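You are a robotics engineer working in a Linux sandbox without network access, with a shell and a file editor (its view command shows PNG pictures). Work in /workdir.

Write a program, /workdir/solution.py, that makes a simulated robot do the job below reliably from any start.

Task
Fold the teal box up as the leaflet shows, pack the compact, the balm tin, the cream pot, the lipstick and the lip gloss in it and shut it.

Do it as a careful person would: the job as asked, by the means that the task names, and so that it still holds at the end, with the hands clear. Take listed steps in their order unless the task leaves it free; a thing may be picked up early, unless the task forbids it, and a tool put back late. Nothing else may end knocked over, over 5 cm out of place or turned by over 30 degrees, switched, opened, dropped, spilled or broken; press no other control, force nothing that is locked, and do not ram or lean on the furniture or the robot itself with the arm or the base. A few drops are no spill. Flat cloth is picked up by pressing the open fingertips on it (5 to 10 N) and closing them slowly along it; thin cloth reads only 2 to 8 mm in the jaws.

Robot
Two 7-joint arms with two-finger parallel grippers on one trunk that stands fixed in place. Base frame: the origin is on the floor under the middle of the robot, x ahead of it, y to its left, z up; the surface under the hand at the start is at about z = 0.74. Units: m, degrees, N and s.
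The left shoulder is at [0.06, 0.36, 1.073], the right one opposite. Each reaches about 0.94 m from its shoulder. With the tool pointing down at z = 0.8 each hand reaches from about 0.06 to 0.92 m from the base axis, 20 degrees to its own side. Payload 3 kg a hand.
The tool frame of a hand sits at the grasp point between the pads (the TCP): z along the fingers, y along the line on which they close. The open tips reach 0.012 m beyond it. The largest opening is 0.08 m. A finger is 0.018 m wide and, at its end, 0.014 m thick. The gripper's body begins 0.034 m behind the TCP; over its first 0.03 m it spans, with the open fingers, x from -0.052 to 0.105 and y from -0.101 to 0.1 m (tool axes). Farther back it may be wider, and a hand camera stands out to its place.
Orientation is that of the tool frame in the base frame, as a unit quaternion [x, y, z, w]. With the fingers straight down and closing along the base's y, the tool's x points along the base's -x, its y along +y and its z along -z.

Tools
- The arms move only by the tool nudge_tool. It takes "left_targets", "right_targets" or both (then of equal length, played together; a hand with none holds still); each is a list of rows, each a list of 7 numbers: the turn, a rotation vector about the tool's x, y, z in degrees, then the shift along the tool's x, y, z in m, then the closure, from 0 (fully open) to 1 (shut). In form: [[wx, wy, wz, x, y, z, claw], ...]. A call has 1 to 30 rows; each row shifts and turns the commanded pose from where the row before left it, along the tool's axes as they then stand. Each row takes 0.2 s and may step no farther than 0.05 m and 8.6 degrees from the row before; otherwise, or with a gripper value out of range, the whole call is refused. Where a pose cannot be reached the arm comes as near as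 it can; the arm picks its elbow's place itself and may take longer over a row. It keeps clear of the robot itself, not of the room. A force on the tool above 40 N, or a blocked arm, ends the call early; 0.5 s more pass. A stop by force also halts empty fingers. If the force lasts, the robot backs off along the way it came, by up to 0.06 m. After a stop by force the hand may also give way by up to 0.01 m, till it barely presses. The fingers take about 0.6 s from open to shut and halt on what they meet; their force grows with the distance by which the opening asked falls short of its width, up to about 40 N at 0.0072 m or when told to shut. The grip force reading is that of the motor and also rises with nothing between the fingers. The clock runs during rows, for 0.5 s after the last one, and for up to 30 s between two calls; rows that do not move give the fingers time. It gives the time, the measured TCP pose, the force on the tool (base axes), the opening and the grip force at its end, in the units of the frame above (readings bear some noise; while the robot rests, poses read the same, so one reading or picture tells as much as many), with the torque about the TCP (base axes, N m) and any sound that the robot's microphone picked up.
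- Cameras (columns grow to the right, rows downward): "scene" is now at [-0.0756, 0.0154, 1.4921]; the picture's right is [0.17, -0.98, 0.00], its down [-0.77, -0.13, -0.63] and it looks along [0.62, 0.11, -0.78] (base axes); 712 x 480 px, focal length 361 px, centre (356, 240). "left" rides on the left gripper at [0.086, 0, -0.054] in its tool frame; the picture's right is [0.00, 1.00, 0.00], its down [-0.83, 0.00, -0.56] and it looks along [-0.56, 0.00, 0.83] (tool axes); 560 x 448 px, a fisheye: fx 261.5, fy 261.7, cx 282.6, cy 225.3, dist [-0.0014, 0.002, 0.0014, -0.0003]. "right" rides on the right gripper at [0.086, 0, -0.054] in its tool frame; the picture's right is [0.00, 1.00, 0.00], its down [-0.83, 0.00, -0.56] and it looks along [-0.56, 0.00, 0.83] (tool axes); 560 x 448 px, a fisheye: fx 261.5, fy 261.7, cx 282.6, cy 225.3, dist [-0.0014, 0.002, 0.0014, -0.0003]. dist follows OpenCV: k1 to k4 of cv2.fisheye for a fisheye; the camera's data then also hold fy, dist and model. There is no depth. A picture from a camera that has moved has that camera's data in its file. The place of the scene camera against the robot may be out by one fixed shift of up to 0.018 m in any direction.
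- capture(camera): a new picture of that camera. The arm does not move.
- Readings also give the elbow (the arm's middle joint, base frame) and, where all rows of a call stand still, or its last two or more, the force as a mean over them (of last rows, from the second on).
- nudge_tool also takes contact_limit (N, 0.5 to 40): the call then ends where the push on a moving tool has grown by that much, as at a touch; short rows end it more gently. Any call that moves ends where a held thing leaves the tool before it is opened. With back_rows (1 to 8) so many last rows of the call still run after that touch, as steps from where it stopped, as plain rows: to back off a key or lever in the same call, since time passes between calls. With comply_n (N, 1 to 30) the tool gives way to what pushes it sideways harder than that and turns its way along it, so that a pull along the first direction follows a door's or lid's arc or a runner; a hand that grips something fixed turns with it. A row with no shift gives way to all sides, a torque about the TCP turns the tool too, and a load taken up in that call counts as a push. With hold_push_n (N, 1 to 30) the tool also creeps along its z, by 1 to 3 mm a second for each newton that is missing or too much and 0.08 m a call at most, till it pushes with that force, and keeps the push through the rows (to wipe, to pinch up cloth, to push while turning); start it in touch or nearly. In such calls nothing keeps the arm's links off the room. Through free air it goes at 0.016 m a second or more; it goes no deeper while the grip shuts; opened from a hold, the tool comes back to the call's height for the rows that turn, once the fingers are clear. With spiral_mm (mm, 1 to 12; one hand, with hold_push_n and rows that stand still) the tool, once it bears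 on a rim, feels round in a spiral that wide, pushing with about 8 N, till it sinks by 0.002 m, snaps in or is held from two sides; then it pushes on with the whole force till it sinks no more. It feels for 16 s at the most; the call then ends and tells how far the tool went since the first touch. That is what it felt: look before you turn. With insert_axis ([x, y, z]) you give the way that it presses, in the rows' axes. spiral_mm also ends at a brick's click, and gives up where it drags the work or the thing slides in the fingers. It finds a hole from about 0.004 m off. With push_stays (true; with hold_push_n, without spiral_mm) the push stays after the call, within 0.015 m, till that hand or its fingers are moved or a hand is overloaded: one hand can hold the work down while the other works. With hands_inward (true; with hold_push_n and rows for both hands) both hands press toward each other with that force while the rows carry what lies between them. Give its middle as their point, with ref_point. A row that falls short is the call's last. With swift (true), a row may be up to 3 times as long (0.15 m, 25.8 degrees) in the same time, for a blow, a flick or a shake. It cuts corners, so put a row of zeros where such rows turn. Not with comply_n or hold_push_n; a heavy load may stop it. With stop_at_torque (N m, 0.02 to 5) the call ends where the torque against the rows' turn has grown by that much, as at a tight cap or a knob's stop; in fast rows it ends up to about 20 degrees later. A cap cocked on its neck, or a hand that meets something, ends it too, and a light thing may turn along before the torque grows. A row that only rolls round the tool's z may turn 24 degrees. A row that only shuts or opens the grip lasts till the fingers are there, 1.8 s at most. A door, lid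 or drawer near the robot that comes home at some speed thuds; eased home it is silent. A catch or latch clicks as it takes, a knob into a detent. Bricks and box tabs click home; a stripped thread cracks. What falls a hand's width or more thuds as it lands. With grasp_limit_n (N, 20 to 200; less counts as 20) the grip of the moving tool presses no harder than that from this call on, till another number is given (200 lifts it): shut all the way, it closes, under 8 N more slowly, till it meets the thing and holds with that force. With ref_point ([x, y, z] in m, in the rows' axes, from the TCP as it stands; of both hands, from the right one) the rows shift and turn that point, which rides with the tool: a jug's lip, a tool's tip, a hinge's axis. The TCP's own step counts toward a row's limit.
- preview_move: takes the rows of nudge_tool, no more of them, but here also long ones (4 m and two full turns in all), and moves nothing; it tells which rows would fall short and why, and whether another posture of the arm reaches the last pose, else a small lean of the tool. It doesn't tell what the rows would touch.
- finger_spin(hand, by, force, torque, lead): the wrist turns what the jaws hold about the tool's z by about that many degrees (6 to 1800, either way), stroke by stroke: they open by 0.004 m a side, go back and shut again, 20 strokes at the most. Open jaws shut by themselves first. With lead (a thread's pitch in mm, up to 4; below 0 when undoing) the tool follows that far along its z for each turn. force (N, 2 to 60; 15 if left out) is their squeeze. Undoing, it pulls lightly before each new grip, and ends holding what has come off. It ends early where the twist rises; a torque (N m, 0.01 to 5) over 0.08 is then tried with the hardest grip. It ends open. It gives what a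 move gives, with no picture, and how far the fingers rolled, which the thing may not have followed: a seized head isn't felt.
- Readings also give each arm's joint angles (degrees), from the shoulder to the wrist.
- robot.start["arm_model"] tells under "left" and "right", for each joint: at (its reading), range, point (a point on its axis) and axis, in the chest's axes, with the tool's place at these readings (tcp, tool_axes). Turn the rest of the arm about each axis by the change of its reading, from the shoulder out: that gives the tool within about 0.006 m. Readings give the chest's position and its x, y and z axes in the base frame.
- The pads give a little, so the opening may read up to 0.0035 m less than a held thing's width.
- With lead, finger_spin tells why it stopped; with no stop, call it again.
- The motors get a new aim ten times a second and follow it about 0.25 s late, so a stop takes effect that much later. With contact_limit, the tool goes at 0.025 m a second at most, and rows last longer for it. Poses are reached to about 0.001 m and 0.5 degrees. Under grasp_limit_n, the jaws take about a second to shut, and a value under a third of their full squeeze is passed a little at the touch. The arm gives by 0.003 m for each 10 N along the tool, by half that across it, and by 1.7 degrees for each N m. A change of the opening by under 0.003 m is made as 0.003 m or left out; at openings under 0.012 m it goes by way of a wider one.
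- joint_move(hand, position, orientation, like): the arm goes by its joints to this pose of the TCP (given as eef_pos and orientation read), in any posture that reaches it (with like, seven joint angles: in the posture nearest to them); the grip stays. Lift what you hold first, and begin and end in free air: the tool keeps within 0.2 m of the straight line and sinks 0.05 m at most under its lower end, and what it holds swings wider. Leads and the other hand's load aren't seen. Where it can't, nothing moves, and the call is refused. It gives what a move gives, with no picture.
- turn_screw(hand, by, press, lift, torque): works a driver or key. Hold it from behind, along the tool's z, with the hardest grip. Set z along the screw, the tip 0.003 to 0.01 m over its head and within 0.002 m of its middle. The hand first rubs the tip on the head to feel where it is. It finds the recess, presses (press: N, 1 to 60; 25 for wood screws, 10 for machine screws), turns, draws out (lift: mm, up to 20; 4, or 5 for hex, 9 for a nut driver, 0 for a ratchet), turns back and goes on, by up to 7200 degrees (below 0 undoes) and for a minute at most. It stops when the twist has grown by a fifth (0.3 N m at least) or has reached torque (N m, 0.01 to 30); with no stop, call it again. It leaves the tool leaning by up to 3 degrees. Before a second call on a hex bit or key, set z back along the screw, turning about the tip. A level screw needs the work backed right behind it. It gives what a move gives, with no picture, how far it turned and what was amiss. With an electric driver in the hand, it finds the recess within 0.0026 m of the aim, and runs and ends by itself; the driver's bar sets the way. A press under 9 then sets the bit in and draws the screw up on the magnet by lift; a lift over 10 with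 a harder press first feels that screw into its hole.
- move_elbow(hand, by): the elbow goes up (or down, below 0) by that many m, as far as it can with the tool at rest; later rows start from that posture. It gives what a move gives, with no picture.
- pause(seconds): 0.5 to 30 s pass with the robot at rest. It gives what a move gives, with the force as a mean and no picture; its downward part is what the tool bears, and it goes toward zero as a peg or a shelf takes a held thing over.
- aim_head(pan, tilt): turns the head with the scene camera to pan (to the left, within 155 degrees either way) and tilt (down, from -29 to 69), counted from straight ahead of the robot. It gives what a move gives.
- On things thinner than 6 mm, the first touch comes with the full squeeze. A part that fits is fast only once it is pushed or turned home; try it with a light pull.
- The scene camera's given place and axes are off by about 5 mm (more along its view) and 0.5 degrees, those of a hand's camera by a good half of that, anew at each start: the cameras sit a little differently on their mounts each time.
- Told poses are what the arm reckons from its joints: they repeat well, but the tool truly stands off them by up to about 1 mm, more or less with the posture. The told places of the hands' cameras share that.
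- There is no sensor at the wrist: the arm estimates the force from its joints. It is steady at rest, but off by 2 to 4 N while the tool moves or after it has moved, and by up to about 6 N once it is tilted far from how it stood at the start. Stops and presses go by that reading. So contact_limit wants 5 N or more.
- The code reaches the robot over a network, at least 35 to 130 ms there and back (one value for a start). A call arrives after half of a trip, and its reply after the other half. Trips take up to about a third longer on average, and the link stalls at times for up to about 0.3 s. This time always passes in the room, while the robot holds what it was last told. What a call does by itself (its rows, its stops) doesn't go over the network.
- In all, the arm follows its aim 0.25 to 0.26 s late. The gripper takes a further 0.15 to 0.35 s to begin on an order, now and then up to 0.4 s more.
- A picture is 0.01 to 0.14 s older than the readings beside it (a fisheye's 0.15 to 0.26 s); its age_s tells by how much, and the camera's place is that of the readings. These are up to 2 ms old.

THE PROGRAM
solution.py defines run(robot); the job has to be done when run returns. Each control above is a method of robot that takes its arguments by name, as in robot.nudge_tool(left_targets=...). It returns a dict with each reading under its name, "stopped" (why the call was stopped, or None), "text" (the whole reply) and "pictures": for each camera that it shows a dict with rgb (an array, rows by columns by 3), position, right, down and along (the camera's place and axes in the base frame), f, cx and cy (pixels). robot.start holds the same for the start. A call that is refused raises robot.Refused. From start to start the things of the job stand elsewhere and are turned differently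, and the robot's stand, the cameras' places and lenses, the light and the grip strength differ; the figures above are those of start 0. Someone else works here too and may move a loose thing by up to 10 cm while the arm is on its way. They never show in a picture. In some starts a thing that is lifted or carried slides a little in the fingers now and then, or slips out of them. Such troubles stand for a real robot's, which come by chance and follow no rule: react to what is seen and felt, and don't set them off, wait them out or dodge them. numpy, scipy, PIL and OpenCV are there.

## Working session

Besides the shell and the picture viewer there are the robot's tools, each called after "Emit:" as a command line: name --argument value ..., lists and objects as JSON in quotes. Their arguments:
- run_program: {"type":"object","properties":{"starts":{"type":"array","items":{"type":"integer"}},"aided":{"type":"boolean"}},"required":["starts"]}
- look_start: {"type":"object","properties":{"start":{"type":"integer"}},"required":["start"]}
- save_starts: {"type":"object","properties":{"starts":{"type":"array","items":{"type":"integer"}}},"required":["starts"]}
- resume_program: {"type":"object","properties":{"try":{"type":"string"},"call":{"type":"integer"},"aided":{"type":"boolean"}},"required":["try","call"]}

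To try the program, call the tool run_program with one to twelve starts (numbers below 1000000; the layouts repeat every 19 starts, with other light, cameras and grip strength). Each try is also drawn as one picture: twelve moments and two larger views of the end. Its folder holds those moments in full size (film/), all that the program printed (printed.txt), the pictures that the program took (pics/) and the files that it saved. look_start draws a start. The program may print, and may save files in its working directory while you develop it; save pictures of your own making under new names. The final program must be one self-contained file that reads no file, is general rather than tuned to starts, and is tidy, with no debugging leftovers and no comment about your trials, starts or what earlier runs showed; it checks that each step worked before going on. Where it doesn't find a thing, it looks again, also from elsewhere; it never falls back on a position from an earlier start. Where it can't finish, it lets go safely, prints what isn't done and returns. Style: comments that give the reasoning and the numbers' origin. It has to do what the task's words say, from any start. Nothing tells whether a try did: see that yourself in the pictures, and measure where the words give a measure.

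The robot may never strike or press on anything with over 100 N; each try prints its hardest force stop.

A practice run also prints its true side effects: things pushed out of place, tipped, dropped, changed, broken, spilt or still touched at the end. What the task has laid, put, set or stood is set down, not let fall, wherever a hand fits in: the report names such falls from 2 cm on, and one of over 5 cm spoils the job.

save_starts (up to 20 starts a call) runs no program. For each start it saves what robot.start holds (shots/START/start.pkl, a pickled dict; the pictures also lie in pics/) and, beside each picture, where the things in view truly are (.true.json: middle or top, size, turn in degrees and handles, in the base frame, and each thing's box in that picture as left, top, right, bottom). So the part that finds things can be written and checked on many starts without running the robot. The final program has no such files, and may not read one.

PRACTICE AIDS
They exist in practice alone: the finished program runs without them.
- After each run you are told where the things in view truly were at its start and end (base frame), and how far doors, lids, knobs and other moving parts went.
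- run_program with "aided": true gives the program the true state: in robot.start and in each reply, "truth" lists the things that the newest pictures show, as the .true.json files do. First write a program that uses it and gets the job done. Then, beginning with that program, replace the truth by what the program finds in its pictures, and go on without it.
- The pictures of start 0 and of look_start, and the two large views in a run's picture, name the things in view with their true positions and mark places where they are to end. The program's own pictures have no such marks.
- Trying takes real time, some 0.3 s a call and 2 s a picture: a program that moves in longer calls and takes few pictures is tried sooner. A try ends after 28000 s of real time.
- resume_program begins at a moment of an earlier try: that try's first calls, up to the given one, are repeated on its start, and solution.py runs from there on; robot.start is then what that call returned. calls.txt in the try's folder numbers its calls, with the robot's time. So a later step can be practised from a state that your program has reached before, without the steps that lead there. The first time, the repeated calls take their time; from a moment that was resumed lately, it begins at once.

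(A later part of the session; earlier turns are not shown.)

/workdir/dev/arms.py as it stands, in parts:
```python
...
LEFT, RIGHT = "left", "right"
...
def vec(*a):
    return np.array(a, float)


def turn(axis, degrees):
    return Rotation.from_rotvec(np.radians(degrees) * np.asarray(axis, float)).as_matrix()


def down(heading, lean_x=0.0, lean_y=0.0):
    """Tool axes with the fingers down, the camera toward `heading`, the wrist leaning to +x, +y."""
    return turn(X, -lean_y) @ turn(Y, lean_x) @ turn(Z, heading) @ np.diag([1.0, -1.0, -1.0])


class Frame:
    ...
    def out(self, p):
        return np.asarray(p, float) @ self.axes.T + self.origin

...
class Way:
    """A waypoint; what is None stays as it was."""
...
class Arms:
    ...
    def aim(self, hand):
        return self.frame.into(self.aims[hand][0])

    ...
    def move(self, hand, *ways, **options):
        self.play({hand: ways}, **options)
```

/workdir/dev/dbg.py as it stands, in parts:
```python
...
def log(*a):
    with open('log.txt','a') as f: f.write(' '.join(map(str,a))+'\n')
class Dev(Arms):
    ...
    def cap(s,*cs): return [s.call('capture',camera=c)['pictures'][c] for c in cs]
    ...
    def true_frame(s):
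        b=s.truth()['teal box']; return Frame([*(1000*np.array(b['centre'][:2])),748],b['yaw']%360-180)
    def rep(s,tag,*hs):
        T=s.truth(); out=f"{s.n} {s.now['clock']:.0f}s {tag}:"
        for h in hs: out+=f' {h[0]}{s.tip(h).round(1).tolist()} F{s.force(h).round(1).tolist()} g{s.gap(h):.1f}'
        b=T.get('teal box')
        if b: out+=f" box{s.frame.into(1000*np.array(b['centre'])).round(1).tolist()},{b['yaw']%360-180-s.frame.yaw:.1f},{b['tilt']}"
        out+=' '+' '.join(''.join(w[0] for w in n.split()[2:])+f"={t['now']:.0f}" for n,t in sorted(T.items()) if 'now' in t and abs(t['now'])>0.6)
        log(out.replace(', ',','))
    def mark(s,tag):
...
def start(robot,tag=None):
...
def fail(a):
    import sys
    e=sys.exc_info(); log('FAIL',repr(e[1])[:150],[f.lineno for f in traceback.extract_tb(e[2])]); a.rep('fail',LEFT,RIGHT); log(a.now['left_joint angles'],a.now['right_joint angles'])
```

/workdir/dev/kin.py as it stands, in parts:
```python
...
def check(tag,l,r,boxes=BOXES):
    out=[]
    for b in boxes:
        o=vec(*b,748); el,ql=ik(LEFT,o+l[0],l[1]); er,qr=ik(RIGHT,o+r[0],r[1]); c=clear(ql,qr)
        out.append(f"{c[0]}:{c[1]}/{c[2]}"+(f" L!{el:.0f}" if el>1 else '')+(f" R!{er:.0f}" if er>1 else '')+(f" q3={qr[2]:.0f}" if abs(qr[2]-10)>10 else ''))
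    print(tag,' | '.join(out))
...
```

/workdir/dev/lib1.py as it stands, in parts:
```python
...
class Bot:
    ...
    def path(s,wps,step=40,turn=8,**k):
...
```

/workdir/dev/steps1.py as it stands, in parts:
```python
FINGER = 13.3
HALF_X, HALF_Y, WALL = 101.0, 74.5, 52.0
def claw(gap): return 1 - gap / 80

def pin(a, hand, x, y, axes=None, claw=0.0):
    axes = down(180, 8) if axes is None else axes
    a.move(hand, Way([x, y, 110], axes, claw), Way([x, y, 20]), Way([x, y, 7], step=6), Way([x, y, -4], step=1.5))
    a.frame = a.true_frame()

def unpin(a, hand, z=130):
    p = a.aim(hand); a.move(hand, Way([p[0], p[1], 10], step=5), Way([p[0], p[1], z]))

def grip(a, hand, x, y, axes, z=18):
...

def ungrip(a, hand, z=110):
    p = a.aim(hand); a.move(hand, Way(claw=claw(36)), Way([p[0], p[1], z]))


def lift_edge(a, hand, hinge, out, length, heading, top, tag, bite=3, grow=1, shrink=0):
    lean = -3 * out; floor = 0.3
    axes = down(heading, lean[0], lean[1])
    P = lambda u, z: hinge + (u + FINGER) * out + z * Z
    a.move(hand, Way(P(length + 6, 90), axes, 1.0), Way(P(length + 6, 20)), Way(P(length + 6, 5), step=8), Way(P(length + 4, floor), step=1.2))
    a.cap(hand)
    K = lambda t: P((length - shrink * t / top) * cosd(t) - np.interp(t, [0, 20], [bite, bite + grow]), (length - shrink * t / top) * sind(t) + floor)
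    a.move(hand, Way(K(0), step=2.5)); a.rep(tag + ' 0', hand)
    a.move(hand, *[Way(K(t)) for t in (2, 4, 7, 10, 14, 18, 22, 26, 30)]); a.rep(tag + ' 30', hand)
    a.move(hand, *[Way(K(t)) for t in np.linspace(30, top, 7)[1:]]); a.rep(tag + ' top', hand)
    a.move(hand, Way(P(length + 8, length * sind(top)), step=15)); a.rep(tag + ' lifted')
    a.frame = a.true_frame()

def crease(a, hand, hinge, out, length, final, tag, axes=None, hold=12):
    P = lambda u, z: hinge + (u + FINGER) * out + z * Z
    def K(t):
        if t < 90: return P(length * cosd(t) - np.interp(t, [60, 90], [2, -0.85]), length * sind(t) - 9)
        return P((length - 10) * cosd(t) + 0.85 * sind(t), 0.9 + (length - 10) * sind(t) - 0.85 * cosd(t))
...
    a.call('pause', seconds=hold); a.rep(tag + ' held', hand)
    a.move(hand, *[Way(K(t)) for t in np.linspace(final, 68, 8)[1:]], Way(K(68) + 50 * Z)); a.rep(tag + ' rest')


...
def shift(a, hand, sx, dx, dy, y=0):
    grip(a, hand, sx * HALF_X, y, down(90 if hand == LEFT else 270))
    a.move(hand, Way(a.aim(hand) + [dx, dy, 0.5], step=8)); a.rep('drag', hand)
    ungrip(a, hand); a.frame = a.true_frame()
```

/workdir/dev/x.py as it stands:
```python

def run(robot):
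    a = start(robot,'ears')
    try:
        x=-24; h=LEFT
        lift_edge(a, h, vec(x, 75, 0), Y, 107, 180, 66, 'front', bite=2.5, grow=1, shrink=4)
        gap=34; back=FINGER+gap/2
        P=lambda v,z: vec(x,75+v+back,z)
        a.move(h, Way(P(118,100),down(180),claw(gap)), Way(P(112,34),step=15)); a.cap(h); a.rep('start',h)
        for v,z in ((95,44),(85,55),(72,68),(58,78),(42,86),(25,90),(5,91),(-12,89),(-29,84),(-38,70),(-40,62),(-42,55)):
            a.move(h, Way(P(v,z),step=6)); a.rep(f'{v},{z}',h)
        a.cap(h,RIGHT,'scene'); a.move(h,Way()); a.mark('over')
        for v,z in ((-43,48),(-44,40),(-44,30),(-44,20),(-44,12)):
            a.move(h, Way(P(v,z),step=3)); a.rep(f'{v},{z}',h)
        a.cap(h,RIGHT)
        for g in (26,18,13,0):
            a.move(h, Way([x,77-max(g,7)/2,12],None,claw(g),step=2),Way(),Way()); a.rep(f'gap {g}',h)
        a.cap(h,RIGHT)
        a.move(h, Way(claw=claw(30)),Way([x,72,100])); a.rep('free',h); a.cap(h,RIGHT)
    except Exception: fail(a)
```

```bash
cd /workdir; cat runs/023*/log.txt
```

```text
68 230s front 0: l[-24.0,194.5,0.8] F[-0.9,4.6,0.0] g0.0 box[1.0,-1.0,1.0],0.0,0 lbe=85 lfe=84 ls=90 rfe=84
69 232s front 30: l[-23.9,177.5,52.9] F[-2.1,4.7,0.9] g0.0 box[1.0,-1.0,1.0],0.0,0 fw=17 iw=13 lbe=85 lfe=84 ls=90 rfe=84 wt=14
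70 234s front top: l[-23.8,126.6,94.7] F[0.3,2.4,1.1] g0.0 box[1.0,0.0,1.0],0.0,0 fw=53 iw=12 lbe=85 lfe=88 ls=90 rfe=85 wt=20
71 236s front lifted: box[0.0,1.0,1.0],0.0,0 fw=20 lbe=85 lfe=85 ls=90 rfe=84 wt=6
73 237s start: l[-23.6,217.7,34.3] F[-0.7,0.1,0.7] g33.8 box[0.0,-1.0,1.0],0.0,0 fw=20 lbe=85 lfe=85 ls=90 rfe=84 wt=6
74 239s 95,44: l[-23.7,201.2,44.8] F[-1.8,4.3,2.2] g33.8 box[1.0,-2.0,1.0],0.0,0 fw=21 iw=1 lbe=85 lfe=85 ls=90 rfe=84 wt=7
75 240s 85,55: l[-23.7,191.6,56.3] F[-2.0,5.1,3.3] g33.5 box[1.0,-2.0,1.0],0.0,0 fw=21 iw=8 lbe=85 lfe=85 ls=90 rfe=84 wt=16
76 242s 72,68: l[-23.6,178.3,68.9] F[-2.3,4.0,1.7] g33.5 box[1.0,-2.0,1.0],0.0,0 fw=25 iw=14 lbe=85 lfe=85 ls=90 rfe=84 wt=23
77 243s 58,78: l[-24.0,163.4,79.0] F[0.7,0.9,0.6] g33.8 box[0.0,-2.0,1.0],0.0,0 fw=41 iw=9 lbe=85 lfe=87 ls=90 rfe=84 wt=20
78 244s 42,86: l[-23.9,148.1,86.3] F[-1.7,2.3,1.2] g33.8 box[0.0,-1.0,1.0],0.0,0 fw=52 iw=9 lbe=85 lfe=88 ls=90 rfe=85 wt=20
79 245s 25,90: l[-23.5,131.1,90.1] F[-1.8,1.2,1.0] g33.8 box[0.0,-1.0,1.0],0.0,0 fw=63 iw=8 lbe=85 lfe=88 ls=90 rfe=86 wt=19
80 247s 5,91: l[-23.3,110.7,91.2] F[-2.0,1.2,1.0] g33.8 box[0.0,-1.0,1.0],0.0,0 fw=78 iw=7 lbe=85 lfe=89 ls=90 rfe=88 wt=17
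81 248s -12,89: l[-23.2,93.4,89.2] F[-1.0,1.5,0.2] g33.8 box[0.0,-1.0,1.0],0.0,0 fw=89 iw=6 lbe=85 lfe=90 ls=90 rfe=90 wt=16
82 249s -29,84: l[-23.6,76.9,83.3] F[-2.6,4.6,0.0] g33.5 box[0.0,-3.0,2.0],1.0,0 fw=91 iw=13 lbe=85 lfe=91 ls=90 rfe=92 wt=30
83 250s -38,70: l[-23.5,67.3,70.1] F[0.1,2.4,1.1] g33.8 box[0.0,-3.0,1.0],1.0,0 fw=91 iw=13 lbe=85 lfe=92 ls=90 rfe=94 rs=86 wt=53
84 251s -40,62: l[-24.0,65.2,62.5] F[-1.6,2.6,1.4] g33.8 box[0.0,-2.0,1.0],1.0,0 fw=91 iw=12 lbe=85 lfe=92 ls=90 rfe=95 rs=86 wt=65
85 252s -42,55: l[-23.7,64.1,55.6] F[-0.8,3.7,1.7] g33.8 box[0.0,-2.0,1.0],1.0,0 fw=91 iw=12 lbe=85 lfe=92 ls=90 rfe=96 rs=88 wt=76
MARK over 89
90 255s -43,48: l[-23.7,62.4,48.9] F[0.6,2.4,2.1] g33.8 box[0.0,-2.0,1.0],1.0,0 fw=90 iw=11 lbe=85 lfe=90 ls=90 rfe=90 rs=90 wt=90
91 256s -44,40: l[-23.4,61.4,41.7] F[0.3,0.6,4.2] g33.8 box[0.0,-2.0,1.0],1.0,0 fw=90 iw=15 lbe=85 lfe=90 ls=90 rfe=90 rs=90 wt=100
92 257s -44,30: l[-23.8,60.2,31.9] F[0.1,0.1,2.6] g34.2 box[0.0,-2.0,1.0],1.0,0 fw=90 iw=27 lbe=85 lfe=90 ls=90 rfe=90 rs=90 wt=102
93 259s -44,20: l[-23.6,61.0,20.9] F[0.3,-1.9,2.6] g34.2 box[1.0,0.0,1.0],0.0,0 fw=90 iw=38 lbe=85 lfe=90 ls=90 rfe=90 rs=90 wt=102
94 260s -44,12: l[-23.4,61.1,12.5] F[0.2,-1.3,1.9] g34.2 box[1.0,0.0,1.0],0.0,0 fw=90 iw=45 lbe=85 lfe=90 ls=90 rfe=90 rs=90 wt=102
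97 262s gap 26: l[-23.6,64.1,12.1] F[-0.5,-0.6,-0.2] g24.1 box[1.0,0.0,1.0],0.0,0 fw=90 iw=54 lbe=85 ls=90 rbe=84 rfe=90 rs=90 wt=102
98 264s gap 18: l[-23.9,68.1,12.7] F[-2.5,0.1,-0.8] g18.0 box[1.0,0.0,1.0],0.0,0 fw=89 iw=81 lbe=85 ls=90 rbe=84 rfe=90 rs=90 wt=84
99 266s gap 13: l[-23.5,70.9,12.0] F[-1.8,0.1,-0.5] g11.5 box[1.0,0.0,1.0],0.0,0 fw=89 iw=96 lbe=84 ls=90 rbe=84 rfe=90 rs=90 wt=78
100 267s gap 0: l[-23.4,73.0,12.0] F[-1.4,0.3,0.3] g6.5 box[1.0,0.0,1.0],0.0,0 fw=90 iw=106 lbe=84 ls=90 rbe=84 rfe=90 rs=89 wt=74
103 269s free: l[-23.8,72.2,100.0] F[-1.0,1.3,-1.3] g30.2 box[1.0,0.0,1.0],0.0,0 fw=90 iw=105 lbe=84 ls=90 rbe=84 rfe=90 rs=89 wt=74
```

```bash
cd /workdir; cp dev/x.py dev/x_front.py; cat > /tmp/k.py <<'E'
import sys; sys.path.insert(0,'/workdir/dev')
from kin import *
B=[(400,-200),(480,-200),(480,-20),(593,-74),(495,-174)]
P=((-30,-138,0),down(90,0,20))
check('farwing lift',P,((125,-230,42),down(270,-3)),B)
check('farwing hi',P,((160,-230,70),down(270,-3)),B)
check('farwing held',P,((78,-225,10),down(270,-3,-12)),B)
check('nearwing lift',P,((-160,-230,0),down(270,3)),B[1:])
check('nearwing top',P,((-125,-230,42),down(270,3)),B[1:])
check('nearwing held',P,((-78,-225,10),down(270,3,-12)),B[1:])
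check('tuck top',P,((0,-297,42),down(180,0,3)),B)
check('tuck held',P,((20,-246,5),down(270,0,-5)),B)
G=((-101,35,28),down(90,0,22))
check('back far',G,((97,-77,141),down(270,0,30)),B)
check('back far0',G,((97,-225,28),down(270,0,-40)),B)
check('close',G,((0,0,135),down(270,0,-25)),B)
E
python3 /tmp/k.py
```

```text
farwing lift 16:link6/link5 | 22:link6/link5 | 46:link6/link5 | 27:link6/link5 | 26:link6/link5
farwing hi 44:link6/link5 | 44:link6/link5 | 62:link6/link5 | 49:link6/link5 | 44:link6/link5
farwing held 21:link6/link5 q3=27 | 22:link6/link5 q3=26 | 50:block/hand q3=28 | 31:link6/link5 | 22:link6/link5 q3=24
nearwing lift 48:hand/block | 48:hand/block | 48:hand/block | 48:hand/block
nearwing top 19:link5/link5 | 43:block/hand q3=47 | 43:block/hand q3=22 | 20:link5/link5
nearwing held 22:link6/link5 q3=21 | 31:block/block q3=37 | 20:link5/link5 q3=23 | 25:link5/link5 q3=26
tuck top 32:block/hand | 32:block/hand q3=-5 | 32:block/hand | 32:block/hand | 32:block/hand q3=-3
tuck held 0:link6/link5 | 6:link6/link5 | 43:block/block | 43:block/block | 15:link6/link5
back far 54:link6/link5 | 48:link6/link5 | 62:link6/link5 | 43:link6/link5 | 48:link6/link5
back far0 163:hand/base q3=52 | 213:link5/base q3=41 | 276:block/hand q3=53 | 276:block/hand q3=33 | 241:link5/base q3=46
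close 48:hand/finger | 48:hand/finger | 48:hand/finger | 48:hand/finger q3=22 | 48:hand/finger
```

```bash
cd /workdir; head -3 runs/023_start2/calls.txt; tail -1 runs/023_start2/calls.txt; python3 - <<'E'
s=open('dev/steps1.py').read()
s=s.replace("""axes=None, hold=12):
    P = lambda u, z: hinge + (u + FINGER) * out + z * Z""","""axes=None, hold=12, half=FINGER):
    P = lambda u, z: hinge + (u + half) * out + z * Z""")
s=s.replace("Way(P(length + 6, 90), axes, 1.0), Way(P(length + 6, 20))","Way(P(length + 6, 70), turn(Y, 8 * (hand == RIGHT and out[0] < 0)) @ axes, 1.0), Way(P(length + 6, 20), axes)")
s+='''
def front_wall(a):
    x=-24; h=LEFT
    lift_edge(a, h, vec(x, 75, 0), Y, 107, 180, 72, 'front', bite=2.5, grow=1, shrink=4)
    gap=34; back=FINGER+gap/2
    P=lambda v,z: vec(x,75+v+back,z)
    a.move(h, Way(P(118,100),down(180),claw(gap)), Way(P(110,30),step=15)); a.cap(h); a.rep('start',h)
    a.move(h, *[Way(P(v,z),step=6) for v,z in ((97,37),(86,53),(72,68),(58,78),(42,86),(25,90),(5,91),(-12,89),(-27,82),(-36,70),(-39,62),(-41,55))]); a.rep('over',h)
    a.move(h, *[Way(P(v,z),step=3) for v,z in ((-42,48),(-44,40),(-44,12))]); a.rep('down',h)
    for g in (26,18,13,0): a.move(h, Way([x,76.5-max(g,7)/2,12],None,claw(g),step=2),Way(),Way())
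    a.rep('shut',h); log([k for k in a.now], a.now['text'][-300:])
    a.move(h, Way(claw=claw(30)),Way([x,72,70])); a.rep('free',h)
'''
open('dev/steps1.py','w').write(s)
E
cat > dev/x.py <<'E'

def run(robot):
    a = start(robot,'ears')
    try:
        front_wall(a); a.move(LEFT, Way([-60,130,110],down(90)))
        a.move(RIGHT, Way(a.aim(RIGHT)+[12,80,0.5],step=8)); ungrip(a,RIGHT); a.frame=a.true_frame()
        a.move(RIGHT, Way([-60,-280,100],down(270)))
        pin(a, LEFT, -30, -140, down(90,0,24), 1.0)
        lift_edge(a, RIGHT, vec(-97.5,-230,0), -X, 43.5, 270, 70, 'nearwing')
        crease(a, RIGHT, vec(-97.5,-225,0), -X, 43.5, 168, 'nearwing', down(270,3,-12))
        a.move(RIGHT, Way([60,-280,100],down(270))); unpin(a, LEFT, 90)
        shift(a, LEFT, -1, -85, 0)
        pin(a, LEFT, -30, -140, down(90,0,24), 1.0)
        lift_edge(a, RIGHT, vec(97.5,-230,0), X, 43.5, 270, 70, 'farwing')
        crease(a, RIGHT, vec(97.5,-225,0), X, 43.5, 168, 'farwing', down(270,-3,-12))
        a.move(RIGHT, Way([60,-330,80],down(270)))
        lift_edge(a, RIGHT, vec(20,-269,0), -Y, 43, 180, 70, 'tuck')
        a.move(RIGHT, Way(None,down(270)))
        crease(a, RIGHT, vec(0,-269,0), -Y, 43, 170, 'tuck', down(270,0,-6),half=9)
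        a.move(RIGHT, Way([60,-300,100],down(270))); unpin(a, LEFT, 90)
        grip(a, LEFT, -HALF_X, 35, down(90,0,22), 28); a.frame=a.true_frame(); a.cap('scene',RIGHT); a.move(LEFT,Way()); a.rep('grip',LEFT); a.mark('wings')
    except Exception: fail(a)
E
cat dev/arms.py dev/dbg.py dev/steps1.py dev/x.py > solution.py
```

```text
1 2.8 s nudge_tool
2 6.4 s nudge_tool
3 10.1 s nudge_tool
105 269.4 s capture
```

Emit:
resume_program --try "022_start2" --call 65 --aided true

```text
start 2: the program ran to its end; ended at 253 s after 13 calls; force stops 0; side effects: flat box front is still touched; flat box inner is still touched; flat box left side is still touched; picture: runs/024_start2/film.png
truly, at the start (base frame, m): teal box middle [0.438, -0.194, 0.749], turned -180.0 degrees; compact middle [0.607, 0.061, 0.756], turned -42.0 degrees; teal box inside top [0.438, -0.195, 0.75], turned -180.0 degrees; balm tin middle [0.588, 0.212, 0.757], turned -53.0 degrees; cream pot middle [0.34, 0.065, 0.76], turned 15.0 degrees; lipstick middle [0.398, 0.132, 0.758], turned 103.0 degrees; lip gloss middle [0.261, 0.067, 0.757], turned 90.0 degrees; teal box left side middle [0.565, -0.194, 0.749], turned to 0.0 degrees (shut 90.0, open 0.0); teal box left back ear middle [0.565, -0.294, 0.749], turned to 0.0 degrees (shut 90.0, open 0.0); flat box leaflet middle [0.802, -0.098, 0.873], turned -82.0 degrees; teal box left front ear middle [0.565, -0.092, 0.749], turned to -0.0 degrees (shut 90.0, open 0.0); teal box left lid wing middle [0.556, -0.395, 0.749], turned to 0.0 degrees (shut 90.0, open 0.0); teal box back wall middle [0.438, -0.295, 0.749], turned to -0.0 degrees (shut 90.0, open 0.0); kit board middle [0.43, -0.205, 0.744], turned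 -90.0 degrees; teal box front wall middle [0.438, -0.093, 0.749], turned to -0.0 degrees (shut 90.0, open 0.0); teal box wall top middle [0.438, -0.065, 0.749], turned to 0.0 degrees (shut 90.0, open 0.0)
truly, at the end (base frame, m): teal box middle [0.466, -0.226, 0.749], turned -180.0 degrees; compact middle [0.609, 0.061, 0.756], turned -41.0 degrees; teal box inside top [0.466, -0.227, 0.75], turned -180.0 degrees; balm tin middle [0.589, 0.211, 0.757], turned -53.0 degrees; cream pot middle [0.341, 0.064, 0.76], turned 15.0 degrees; lipstick middle [0.399, 0.131, 0.758], turned 103.0 degrees; lip gloss middle [0.262, 0.066, 0.757], turned 90.0 degrees; teal box inner wall middle [0.466, -0.162, 0.776], turned to 73.9 degrees (shut 90.0, open 0.0); teal box front wall middle [0.466, -0.151, 0.776], turned to 89.6 degrees (shut 90.0, open 0.0); teal box wall top middle [0.466, -0.153, 0.801], turned to 91.8 degrees (shut 90.0, open 0.0); teal box left back ear middle [0.54, -0.3, 0.775], turned to 84.6 degrees (shut 90.0, open 0.0); teal box left side middle [0.567, -0.225, 0.775], turned to 90.0 degrees (shut 90.0, open 0.0); teal box right front ear middle [0.394, -0.154, 0.775], turned to 89.6 degrees (shut 90.0, open 0.0); kit board middle [0.431, -0.206, 0.744], turned -90.0 degrees; teal box left front ear middle [0.537, -0.153, 0.775], turned to 89.6 degrees (shut 90.0, open 0.0); teal box right side middle [0.365, -0.226, 0.775], turned to 90.4 degrees (shut 90.0, open 0.0)
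truly, parts that move: teal box left side turns from 90 (shut) to 0 (open) degrees: 0 at the start, 0 to 90 on the way, 90 at the end; teal box left back ear turns from 90 (shut) to 0 (open) degrees: 0 at the start, 0 to 84.6 on the way, 84.6 at the end; teal box left front ear turns from 90 (shut) to 0 (open) degrees: -0 at the start, -0 to 90.4 on the way, 89.6 at the end; teal box left lid wing turns from 90 (shut) to 0 (open) degrees: 0 at the start, 0 to 0.2 on the way, 0.2 at the end; teal box back wall turns from 90 (shut) to 0 (open) degrees: -0 at the start, -0.3 to 0.1 on the way, 0.1 at the end; teal box front wall turns from 90 (shut) to 0 (open) degrees: -0 at the start, -0 to 90.6 on the way, 89.6 at the end; teal box wall top turns from 90 (shut) to 0 (open) degrees: 0 at the start, 0 to 102.2 on the way, 91.8 at the end; teal box inner wall turns from 90 (shut) to 0 (open) degrees: 0.1 at the start, 0.1 to 73.9 on the way, 73.9 at the end
```

```bash
cd /workdir; cat runs/024*/log.txt
```

```text
68 230s front 0: l[-23.6,194.6,0.8] F[-1.7,4.5,1.3] g0.0 box[1.0,-1.0,1.0],0.0,0 lbe=85 lfe=84 ls=90 rfe=84
69 232s front 30: l[-23.6,177.2,53.3] F[-1.1,3.9,-0.5] g0.0 box[1.0,-1.0,1.0],0.0,0 fw=17 iw=13 lbe=85 lfe=84 ls=90 rfe=84 wt=14
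70 234s front top: l[-23.6,116.9,98.7] F[-0.9,2.9,0.3] g0.0 box[0.0,0.0,1.0],0.0,0 fw=61 iw=10 lbe=85 lfe=88 ls=90 rfe=86 wt=17
71 236s front lifted: box[0.0,0.0,1.0],0.0,0 fw=25 lbe=85 lfe=85 ls=90 rfe=84 wt=5
73 238s start: l[-24.0,215.8,30.2] F[-1.0,-0.2,-0.3] g33.8 box[1.0,1.0,1.0],0.0,0 fw=25 lbe=85 lfe=85 ls=90 rfe=84 wt=5
75 246s over: l[-23.8,64.5,55.9] F[-1.9,2.2,1.6] g33.8 box[0.0,-1.0,1.0],1.0,0 fw=90 iw=12 lbe=85 lfe=90 ls=90 rfe=96 rs=88 wt=75
76 250s down: l[-23.8,61.4,12.5] F[0.8,-0.4,1.9] g34.2 box[1.0,1.0,1.0],0.0,0 fw=90 iw=44 lbe=85 lfe=90 ls=90 rfe=91 rs=90 wt=102
   ! 78 nudge_tool stopped in row 4 (left hand): the held thing left the tool; the commanded pose is now the measured one
FAIL Halted('stopped in row 4 (left hand): the held thing left the tool; the commanded pose is now the measured one') [234, 227, 123, 120]
78 253s fail: l[-24.0,68.1,12.1] F[-1.5,1.7,0.6] g16.9 r[102.1,-40.3,28.4] F[3.0,-1.3,0.6] g1.8 box[1.0,0.0,1.0],0.0,0 fw=90 iw=74 lbe=85 lfe=90 ls=90 rfe=90 rs=90 wt=92
[83.2, 48.4, -31.5, 102.2, 37.6, 40.1, 30.8] [-4.5, 26.7, 12.0, 131.4, 41.4, 25.8, -122.1]
```

```bash
cd /workdir && ls && ls dev runs && cat dev/arms.py dev/dbg.py
```

```text
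dev
m.png
m2.png
pics
runs
shots
show.py
solution.py
start0
dev:
arms.py
cam.py
crop.py
dbg.py
hand.pkl
handview.py
kin.py
lay.py
lib0.py
lib1.py
mont.py
st
steps1.py
x.py
x_ears.py
x_front.py

runs:
002_start7
003_start7
004_start8
005_start8
006_start8
007_start8
008_start8
009_start8
010_start8
010_start9
011_start2
011_start6
011_start8
011_start9
012_start14
012_start6
012_start8
012_start9
013_start2
013_start6
013_start9
014_start9
015_start9
016_start2
016_start6
017_start9
018_start9
019_start9
020_start2
020_start6
021_start2
021_start6
022_start2
022_start6
023_start2
024_start2
import numpy as np
import cv2
from scipy.spatial.transform import Rotation

LEFT, RIGHT = "left", "right"
HANDS = (LEFT, RIGHT)
X, Y, Z = np.eye(3)
TIP = 12.0


def sind(a):
    return np.sin(np.radians(a))


def cosd(a):
    return np.cos(np.radians(a))


def vec(*a):
    return np.array(a, float)


def turn(axis, degrees):
    return Rotation.from_rotvec(np.radians(degrees) * np.asarray(axis, float)).as_matrix()


def down(heading, lean_x=0.0, lean_y=0.0):
    """Tool axes with the fingers down, the camera toward `heading`, the wrist leaning to +x, +y."""
    return turn(X, -lean_y) @ turn(Y, lean_x) @ turn(Z, heading) @ np.diag([1.0, -1.0, -1.0])


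class Frame:
    """A level frame: origin in base millimetres, yaw in degrees."""

    def __init__(self, origin, yaw=0.0):
        self.origin, self.yaw, self.axes = np.array(origin, float), float(yaw), turn(Z, yaw)

    def out(self, p):
        return np.asarray(p, float) @ self.axes.T + self.origin

    def into(self, p):
        return (np.asarray(p, float) - self.origin) @ self.axes


class Halted(Exception):
    """A move ended before its last row."""


class Way:
    """A waypoint; what is None stays as it was."""

    def __init__(self, at=None, axes=None, claw=None, step=45.0):
        self.at, self.axes, self.claw, self.step = at, axes, claw, step


class Arms:
    def __init__(self, robot):
        self.robot, self.now = robot, dict(robot.start)
        self.frame = Frame([0, 0, 0])
        self.claw = {h: 0.0 for h in HANDS}
        self.aims = {h: self.measured(h) for h in HANDS}

    def measured(self, hand):
        axes = Rotation.from_quat(self.now[hand + "_orientation"]).as_matrix()
        return 1000 * np.array(self.now[hand + "_eef_pos"]) + TIP * axes[:, 2], axes

    def tip(self, hand):
        return self.frame.into(self.measured(hand)[0])

    def aim(self, hand):
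        return self.frame.into(self.aims[hand][0])

    def axes(self, hand):
        return self.frame.axes.T @ self.aims[hand][1]

    def force(self, hand):
        return np.array(self.now[hand + "_wrist_force"]) @ self.frame.axes

    def gap(self, hand):
        return 1000 * self.now[hand + "_opening"]

    def call(self, name, **args):
        reply = getattr(self.robot, name)(**args)
        self.now.update(reply)
        return reply

    def rows(self, hand, ways):
        (tip, axes), claw, out = self.aims[hand], self.claw[hand], []
        for way in ways:
            tip0, axes0 = tip, axes
            shift = np.zeros(3) if way.at is None else self.frame.out(way.at) - tip0
            goal = axes0 if way.axes is None else self.frame.axes @ way.axes
            claw = claw if way.claw is None else way.claw
            swing = Rotation.from_matrix(axes0.T @ goal).as_rotvec()
            count = int(max(1, np.ceil(np.linalg.norm(shift) / way.step - 0.05),
                            np.ceil(np.degrees(np.linalg.norm(swing)) / 8.4)))
            for part in np.arange(1, count + 1) / count:
                next_axes = axes0 @ Rotation.from_rotvec(swing * part).as_matrix()
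                tcp = tip - TIP * axes[:, 2]
                row_turn = Rotation.from_matrix(axes.T @ next_axes).as_rotvec(degrees=True).round(2)
                row_shift = (axes.T @ (tip0 + shift * part - TIP * next_axes[:, 2] - tcp)).round(1)
                tcp = tcp + axes @ row_shift
                axes = axes @ Rotation.from_rotvec(row_turn, degrees=True).as_matrix()
                tip = tcp + TIP * axes[:, 2]
                out.append(([*map(float, row_turn), *map(float, row_shift / 1000), float(claw)], (tip, axes)))
        return out

    def play(self, ways, **options):
        rows = {h: self.rows(h, w) for h, w in ways.items()}
        count = max(map(len, rows.values()))
        for steps in rows.values():
            steps += [([0.0] * 6 + steps[-1][0][6:], steps[-1][1])] * (count - len(steps))
        for first in range(0, count, 30):
            part = {h: steps[first:first + 30] for h, steps in rows.items()}
            reply = self.call("nudge_tool", **{h + "_targets": [s[0] for s in part[h]] for h in part}, **options)
            for h, steps in part.items():
                self.claw[h], self.aims[h] = steps[-1][0][6], steps[-1][1]
            if reply["stopped"] or "commanded pose is now" in reply["text"] or "out of reach" in reply["text"]:
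                self.aims = {h: self.measured(h) for h in HANDS}
                raise Halted(reply["stopped"] or "out of reach")

    def move(self, hand, *ways, **options):
        self.play({hand: ways}, **options)

# ---- development harness ----
import pickle, os, traceback
def log(*a):
    with open('log.txt','a') as f: f.write(' '.join(map(str,a))+'\n')
class Dev(Arms):
    n=0
    def call(s,name,**k):
        r=Arms.call(s,name,**k); s.n+=1
        ex=[l for l in r['text'].split('\n') if l and not l.startswith(('left_','right_','chest','head','clock','stops so far')) and 'joints allow a turn' not in l]
        if name!='capture' and ex: log('   !',s.n,name,' | '.join(ex)[:400])
        return r
    def cap(s,*cs): return [s.call('capture',camera=c)['pictures'][c] for c in cs]
    def truth(s): return {t['name']:t for t in s.now.get('truth',[])}
    def true_frame(s):
        b=s.truth()['teal box']; return Frame([*(1000*np.array(b['centre'][:2])),748],b['yaw']%360-180)
    def rep(s,tag,*hs):
        T=s.truth(); out=f"{s.n} {s.now['clock']:.0f}s {tag}:"
        for h in hs: out+=f' {h[0]}{s.tip(h).round(1).tolist()} F{s.force(h).round(1).tolist()} g{s.gap(h):.1f}'
        b=T.get('teal box')
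        if b: out+=f" box{s.frame.into(1000*np.array(b['centre'])).round(1).tolist()},{b['yaw']%360-180-s.frame.yaw:.1f},{b['tilt']}"
        out+=' '+' '.join(''.join(w[0] for w in n.split()[2:])+f"={t['now']:.0f}" for n,t in sorted(T.items()) if 'now' in t and abs(t['now'])>0.6)
        log(out.replace(', ',','))
    def mark(s,tag):
        pickle.dump({k:((v.origin,v.yaw) if k=='frame' else v) for k,v in s.__dict__.items() if k!='robot'},open(f'/workdir/dev/st/{tag}_{s.key}.pkl','wb')); log('MARK',tag,s.n)
def start(robot,tag=None):
    a=Dev(robot)
    if robot.start['clock']>0:
        import glob
        best=min((pickle.load(open(f,'rb')) for f in glob.glob(f'/workdir/dev/st/{tag}_*.pkl')),key=lambda d:abs(d['now']['clock']-robot.start['clock'])/1000+sum(np.abs(np.array(d['now'][k])-robot.start[k]).sum() for k in ('left_eef_pos','right_eef_pos')))
        a.__dict__.update(best); a.frame=Frame(*a.frame)
    else: a.key='%d_%d'%tuple(np.round(1000*np.array(robot.start['right_eef_pos'][:2])))
    return a

def fail(a):
    import sys
    e=sys.exc_info(); log('FAIL',repr(e[1])[:150],[f.lineno for f in traceback.extract_tb(e[2])]); a.rep('fail',LEFT,RIGHT); log(a.now['left_joint angles'],a.now['right_joint angles'])
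```

```bash
cd /workdir && cat dev/steps1.py dev/x.py dev/x_ears.py
```

```text
FINGER = 13.3
HALF_X, HALF_Y, WALL = 101.0, 74.5, 52.0
def claw(gap): return 1 - gap / 80

def pin(a, hand, x, y, axes=None, claw=0.0):
    axes = down(180, 8) if axes is None else axes
    a.move(hand, Way([x, y, 110], axes, claw), Way([x, y, 20]), Way([x, y, 7], step=6), Way([x, y, -4], step=1.5))
    a.frame = a.true_frame()

def unpin(a, hand, z=130):
    p = a.aim(hand); a.move(hand, Way([p[0], p[1], 10], step=5), Way([p[0], p[1], z]))

def grip(a, hand, x, y, axes, z=18):
    a.move(hand, Way([x, y, 90], axes, claw(36)), Way([x, y, z], step=25), Way(claw=1.0))

def ungrip(a, hand, z=110):
    p = a.aim(hand); a.move(hand, Way(claw=claw(36)), Way([p[0], p[1], z]))


def lift_edge(a, hand, hinge, out, length, heading, top, tag, bite=3, grow=1, shrink=0):
    lean = -3 * out; floor = 0.3
    axes = down(heading, lean[0], lean[1])
    P = lambda u, z: hinge + (u + FINGER) * out + z * Z
    a.move(hand, Way(P(length + 6, 70), turn(Y, 8 * (hand == RIGHT and out[0] < 0)) @ axes, 1.0), Way(P(length + 6, 20), axes), Way(P(length + 6, 5), step=8), Way(P(length + 4, floor), step=1.2))
    a.cap(hand)
    K = lambda t: P((length - shrink * t / top) * cosd(t) - np.interp(t, [0, 20], [bite, bite + grow]), (length - shrink * t / top) * sind(t) + floor)
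    a.move(hand, Way(K(0), step=2.5)); a.rep(tag + ' 0', hand)
    a.move(hand, *[Way(K(t)) for t in (2, 4, 7, 10, 14, 18, 22, 26, 30)]); a.rep(tag + ' 30', hand)
    a.move(hand, *[Way(K(t)) for t in np.linspace(30, top, 7)[1:]]); a.rep(tag + ' top', hand)
    a.move(hand, Way(P(length + 8, length * sind(top)), step=15)); a.rep(tag + ' lifted')
    a.frame = a.true_frame()

def crease(a, hand, hinge, out, length, final, tag, axes=None, hold=12, half=FINGER):
    P = lambda u, z: hinge + (u + half) * out + z * Z
    def K(t):
        if t < 90: return P(length * cosd(t) - np.interp(t, [60, 90], [2, -0.85]), length * sind(t) - 9)
        return P((length - 10) * cosd(t) + 0.85 * sind(t), 0.9 + (length - 10) * sind(t) - 0.85 * cosd(t))
    a.move(hand, Way(P(length + 8, 8), axes, step=12), *[Way(K(t)) for t in np.linspace(20, final, 20)])
    a.call('pause', seconds=hold); a.rep(tag + ' held', hand)
    a.move(hand, *[Way(K(t)) for t in np.linspace(final, 68, 8)[1:]], Way(K(68) + 50 * Z)); a.rep(tag + ' rest')


def fold_ear(a, hand, sx, sy, final, tag, hold=12, r=34):
    spin = sx * sy
    K = lambda t, z=35: (vec(sx * (HALF_X - r * sind(t)), sy * (72 + r * cosd(t)), z), down(180 + spin * (t - 90)))
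    a.move(hand, Way(a.aim(hand) * [1, 1, 0] + 85 * Z), Way(None, down(180)), Way(*K(0, 85), claw(36)), Way(*K(0), step=25), Way(claw=1.0)); a.cap(hand); a.rep(tag + ' 0', hand)
    a.move(hand, *[Way(*K(t)) for t in np.linspace(0, 80, 11)[1:]]); a.rep(tag + ' 80', hand)
    a.move(hand, *[Way(*K(t)) for t in np.linspace(80, final, 9)[1:]])
    a.call('pause', seconds=hold); a.rep(tag + ' held', hand)
    a.move(hand, *[Way(*K(t)) for t in np.linspace(final, 84, 9)[1:]], Way(claw=claw(20)), Way(*K(84, 85))); a.rep(tag + ' rest')
    a.frame = a.true_frame()

def shift(a, hand, sx, dx, dy, y=0):
    grip(a, hand, sx * HALF_X, y, down(90 if hand == LEFT else 270))
    a.move(hand, Way(a.aim(hand) + [dx, dy, 0.5], step=8)); a.rep('drag', hand)
    ungrip(a, hand); a.frame = a.true_frame()

def front_wall(a):
    x=-24; h=LEFT
    lift_edge(a, h, vec(x, 75, 0), Y, 107, 180, 72, 'front', bite=2.5, grow=1, shrink=4)
    gap=34; back=FINGER+gap/2
    P=lambda v,z: vec(x,75+v+back,z)
    a.move(h, Way(P(118,100),down(180),claw(gap)), Way(P(110,30),step=15)); a.cap(h); a.rep('start',h)
    a.move(h, *[Way(P(v,z),step=6) for v,z in ((97,37),(86,53),(72,68),(58,78),(42,86),(25,90),(5,91),(-12,89),(-27,82),(-36,70),(-39,62),(-41,55))]); a.rep('over',h)
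    a.move(h, *[Way(P(v,z),step=3) for v,z in ((-42,48),(-44,40),(-44,12))]); a.rep('down',h)
    for g in (26,18,13,0): a.move(h, Way([x,76.5-max(g,7)/2,12],None,claw(g),step=2),Way(),Way())
    a.rep('shut',h); log([k for k in a.now], a.now['text'][-300:])
    a.move(h, Way(claw=claw(30)),Way([x,72,70])); a.rep('free',h)

def run(robot):
    a = start(robot,'ears')
    try:
        front_wall(a); a.move(LEFT, Way([-60,130,110],down(90)))
        a.move(RIGHT, Way(a.aim(RIGHT)+[12,80,0.5],step=8)); ungrip(a,RIGHT); a.frame=a.true_frame()
        a.move(RIGHT, Way([-60,-280,100],down(270)))
        pin(a, LEFT, -30, -140, down(90,0,24), 1.0)
        lift_edge(a, RIGHT, vec(-97.5,-230,0), -X, 43.5, 270, 70, 'nearwing')
        crease(a, RIGHT, vec(-97.5,-225,0), -X, 43.5, 168, 'nearwing', down(270,3,-12))
        a.move(RIGHT, Way([60,-280,100],down(270))); unpin(a, LEFT, 90)
        shift(a, LEFT, -1, -85, 0)
        pin(a, LEFT, -30, -140, down(90,0,24), 1.0)
        lift_edge(a, RIGHT, vec(97.5,-230,0), X, 43.5, 270, 70, 'farwing')
        crease(a, RIGHT, vec(97.5,-225,0), X, 43.5, 168, 'farwing', down(270,-3,-12))
        a.move(RIGHT, Way([60,-330,80],down(270)))
        lift_edge(a, RIGHT, vec(20,-269,0), -Y, 43, 180, 70, 'tuck')
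        a.move(RIGHT, Way(None,down(270)))
        crease(a, RIGHT, vec(0,-269,0), -Y, 43, 170, 'tuck', down(270,0,-6),half=9)
        a.move(RIGHT, Way([60,-300,100],down(270))); unpin(a, LEFT, 90)
        grip(a, LEFT, -HALF_X, 35, down(90,0,22), 28); a.frame=a.true_frame(); a.cap('scene',RIGHT); a.move(LEFT,Way()); a.rep('grip',LEFT); a.mark('wings')
    except Exception: fail(a)

def run(robot):
    a = start(robot)
    try:
        a.frame = a.true_frame()
        a.play({LEFT: [Way([-60, 260, 220], down(90))], RIGHT: [Way([65, -112, 150], down(270, 0, -20))]})
        pin(a, RIGHT, 65, -50, down(270, 0, -20), 1.0)
        lift_edge(a, LEFT, vec(-HALF_X, 50, 0), -X, WALL, 90, 70, 'near')
        crease(a, LEFT, vec(-HALF_X, 50, 0), -X, WALL, 150, 'near', down(90, 3, 12))
        unpin(a, RIGHT); a.move(RIGHT, Way([100, -200, 160], down(270)))
        shift(a, LEFT, -1, -58, -30)
        pin(a, LEFT, -30, 112, down(180, 3))
        lift_edge(a, RIGHT, vec(HALF_X, -50, 0), X, WALL, 270, 70, 'far')
        crease(a, RIGHT, vec(HALF_X, -50, 0), X, WALL, 150, 'far', down(270, -3, -12)); a.move(RIGHT, Way([100, -200, 130], down(270)))
        unpin(a, LEFT); a.move(LEFT, Way([0, 170, 130], down(90, 0, 10), 1.0))
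        if a.frame.origin[0] < 462: shift(a, RIGHT, 1, 465 - a.frame.origin[0], 0)
        pin(a, LEFT, 0, 165, down(90, 0, 10), 1.0); a.mark('sides')
        fold_ear(a, RIGHT, 1, -1, 142, 'far back')
        fold_ear(a, RIGHT, -1, -1, 142, 'near back')
        a.move(RIGHT, Way([0, -200, 130]), Way(None, down(270, 0, -10), 1.0)); unpin(a, LEFT)
        pin(a, RIGHT, 0, -200, down(270, 0, -10), 1.0)
        fold_ear(a, LEFT, 1, 1, 142, 'far front')
        fold_ear(a, LEFT, -1, 1, 142, 'near front')
        a.move(LEFT, Way([-30, 200, 130], down(180)))
        unpin(a, RIGHT); grip(a, RIGHT, HALF_X, -40, down(270, 0, -22), 28); a.frame = a.true_frame(); a.rep('grip', RIGHT)
        a.cap('scene'); a.move(LEFT, Way()); a.rep('all'); a.mark('ears')
    except Exception: fail(a)
```

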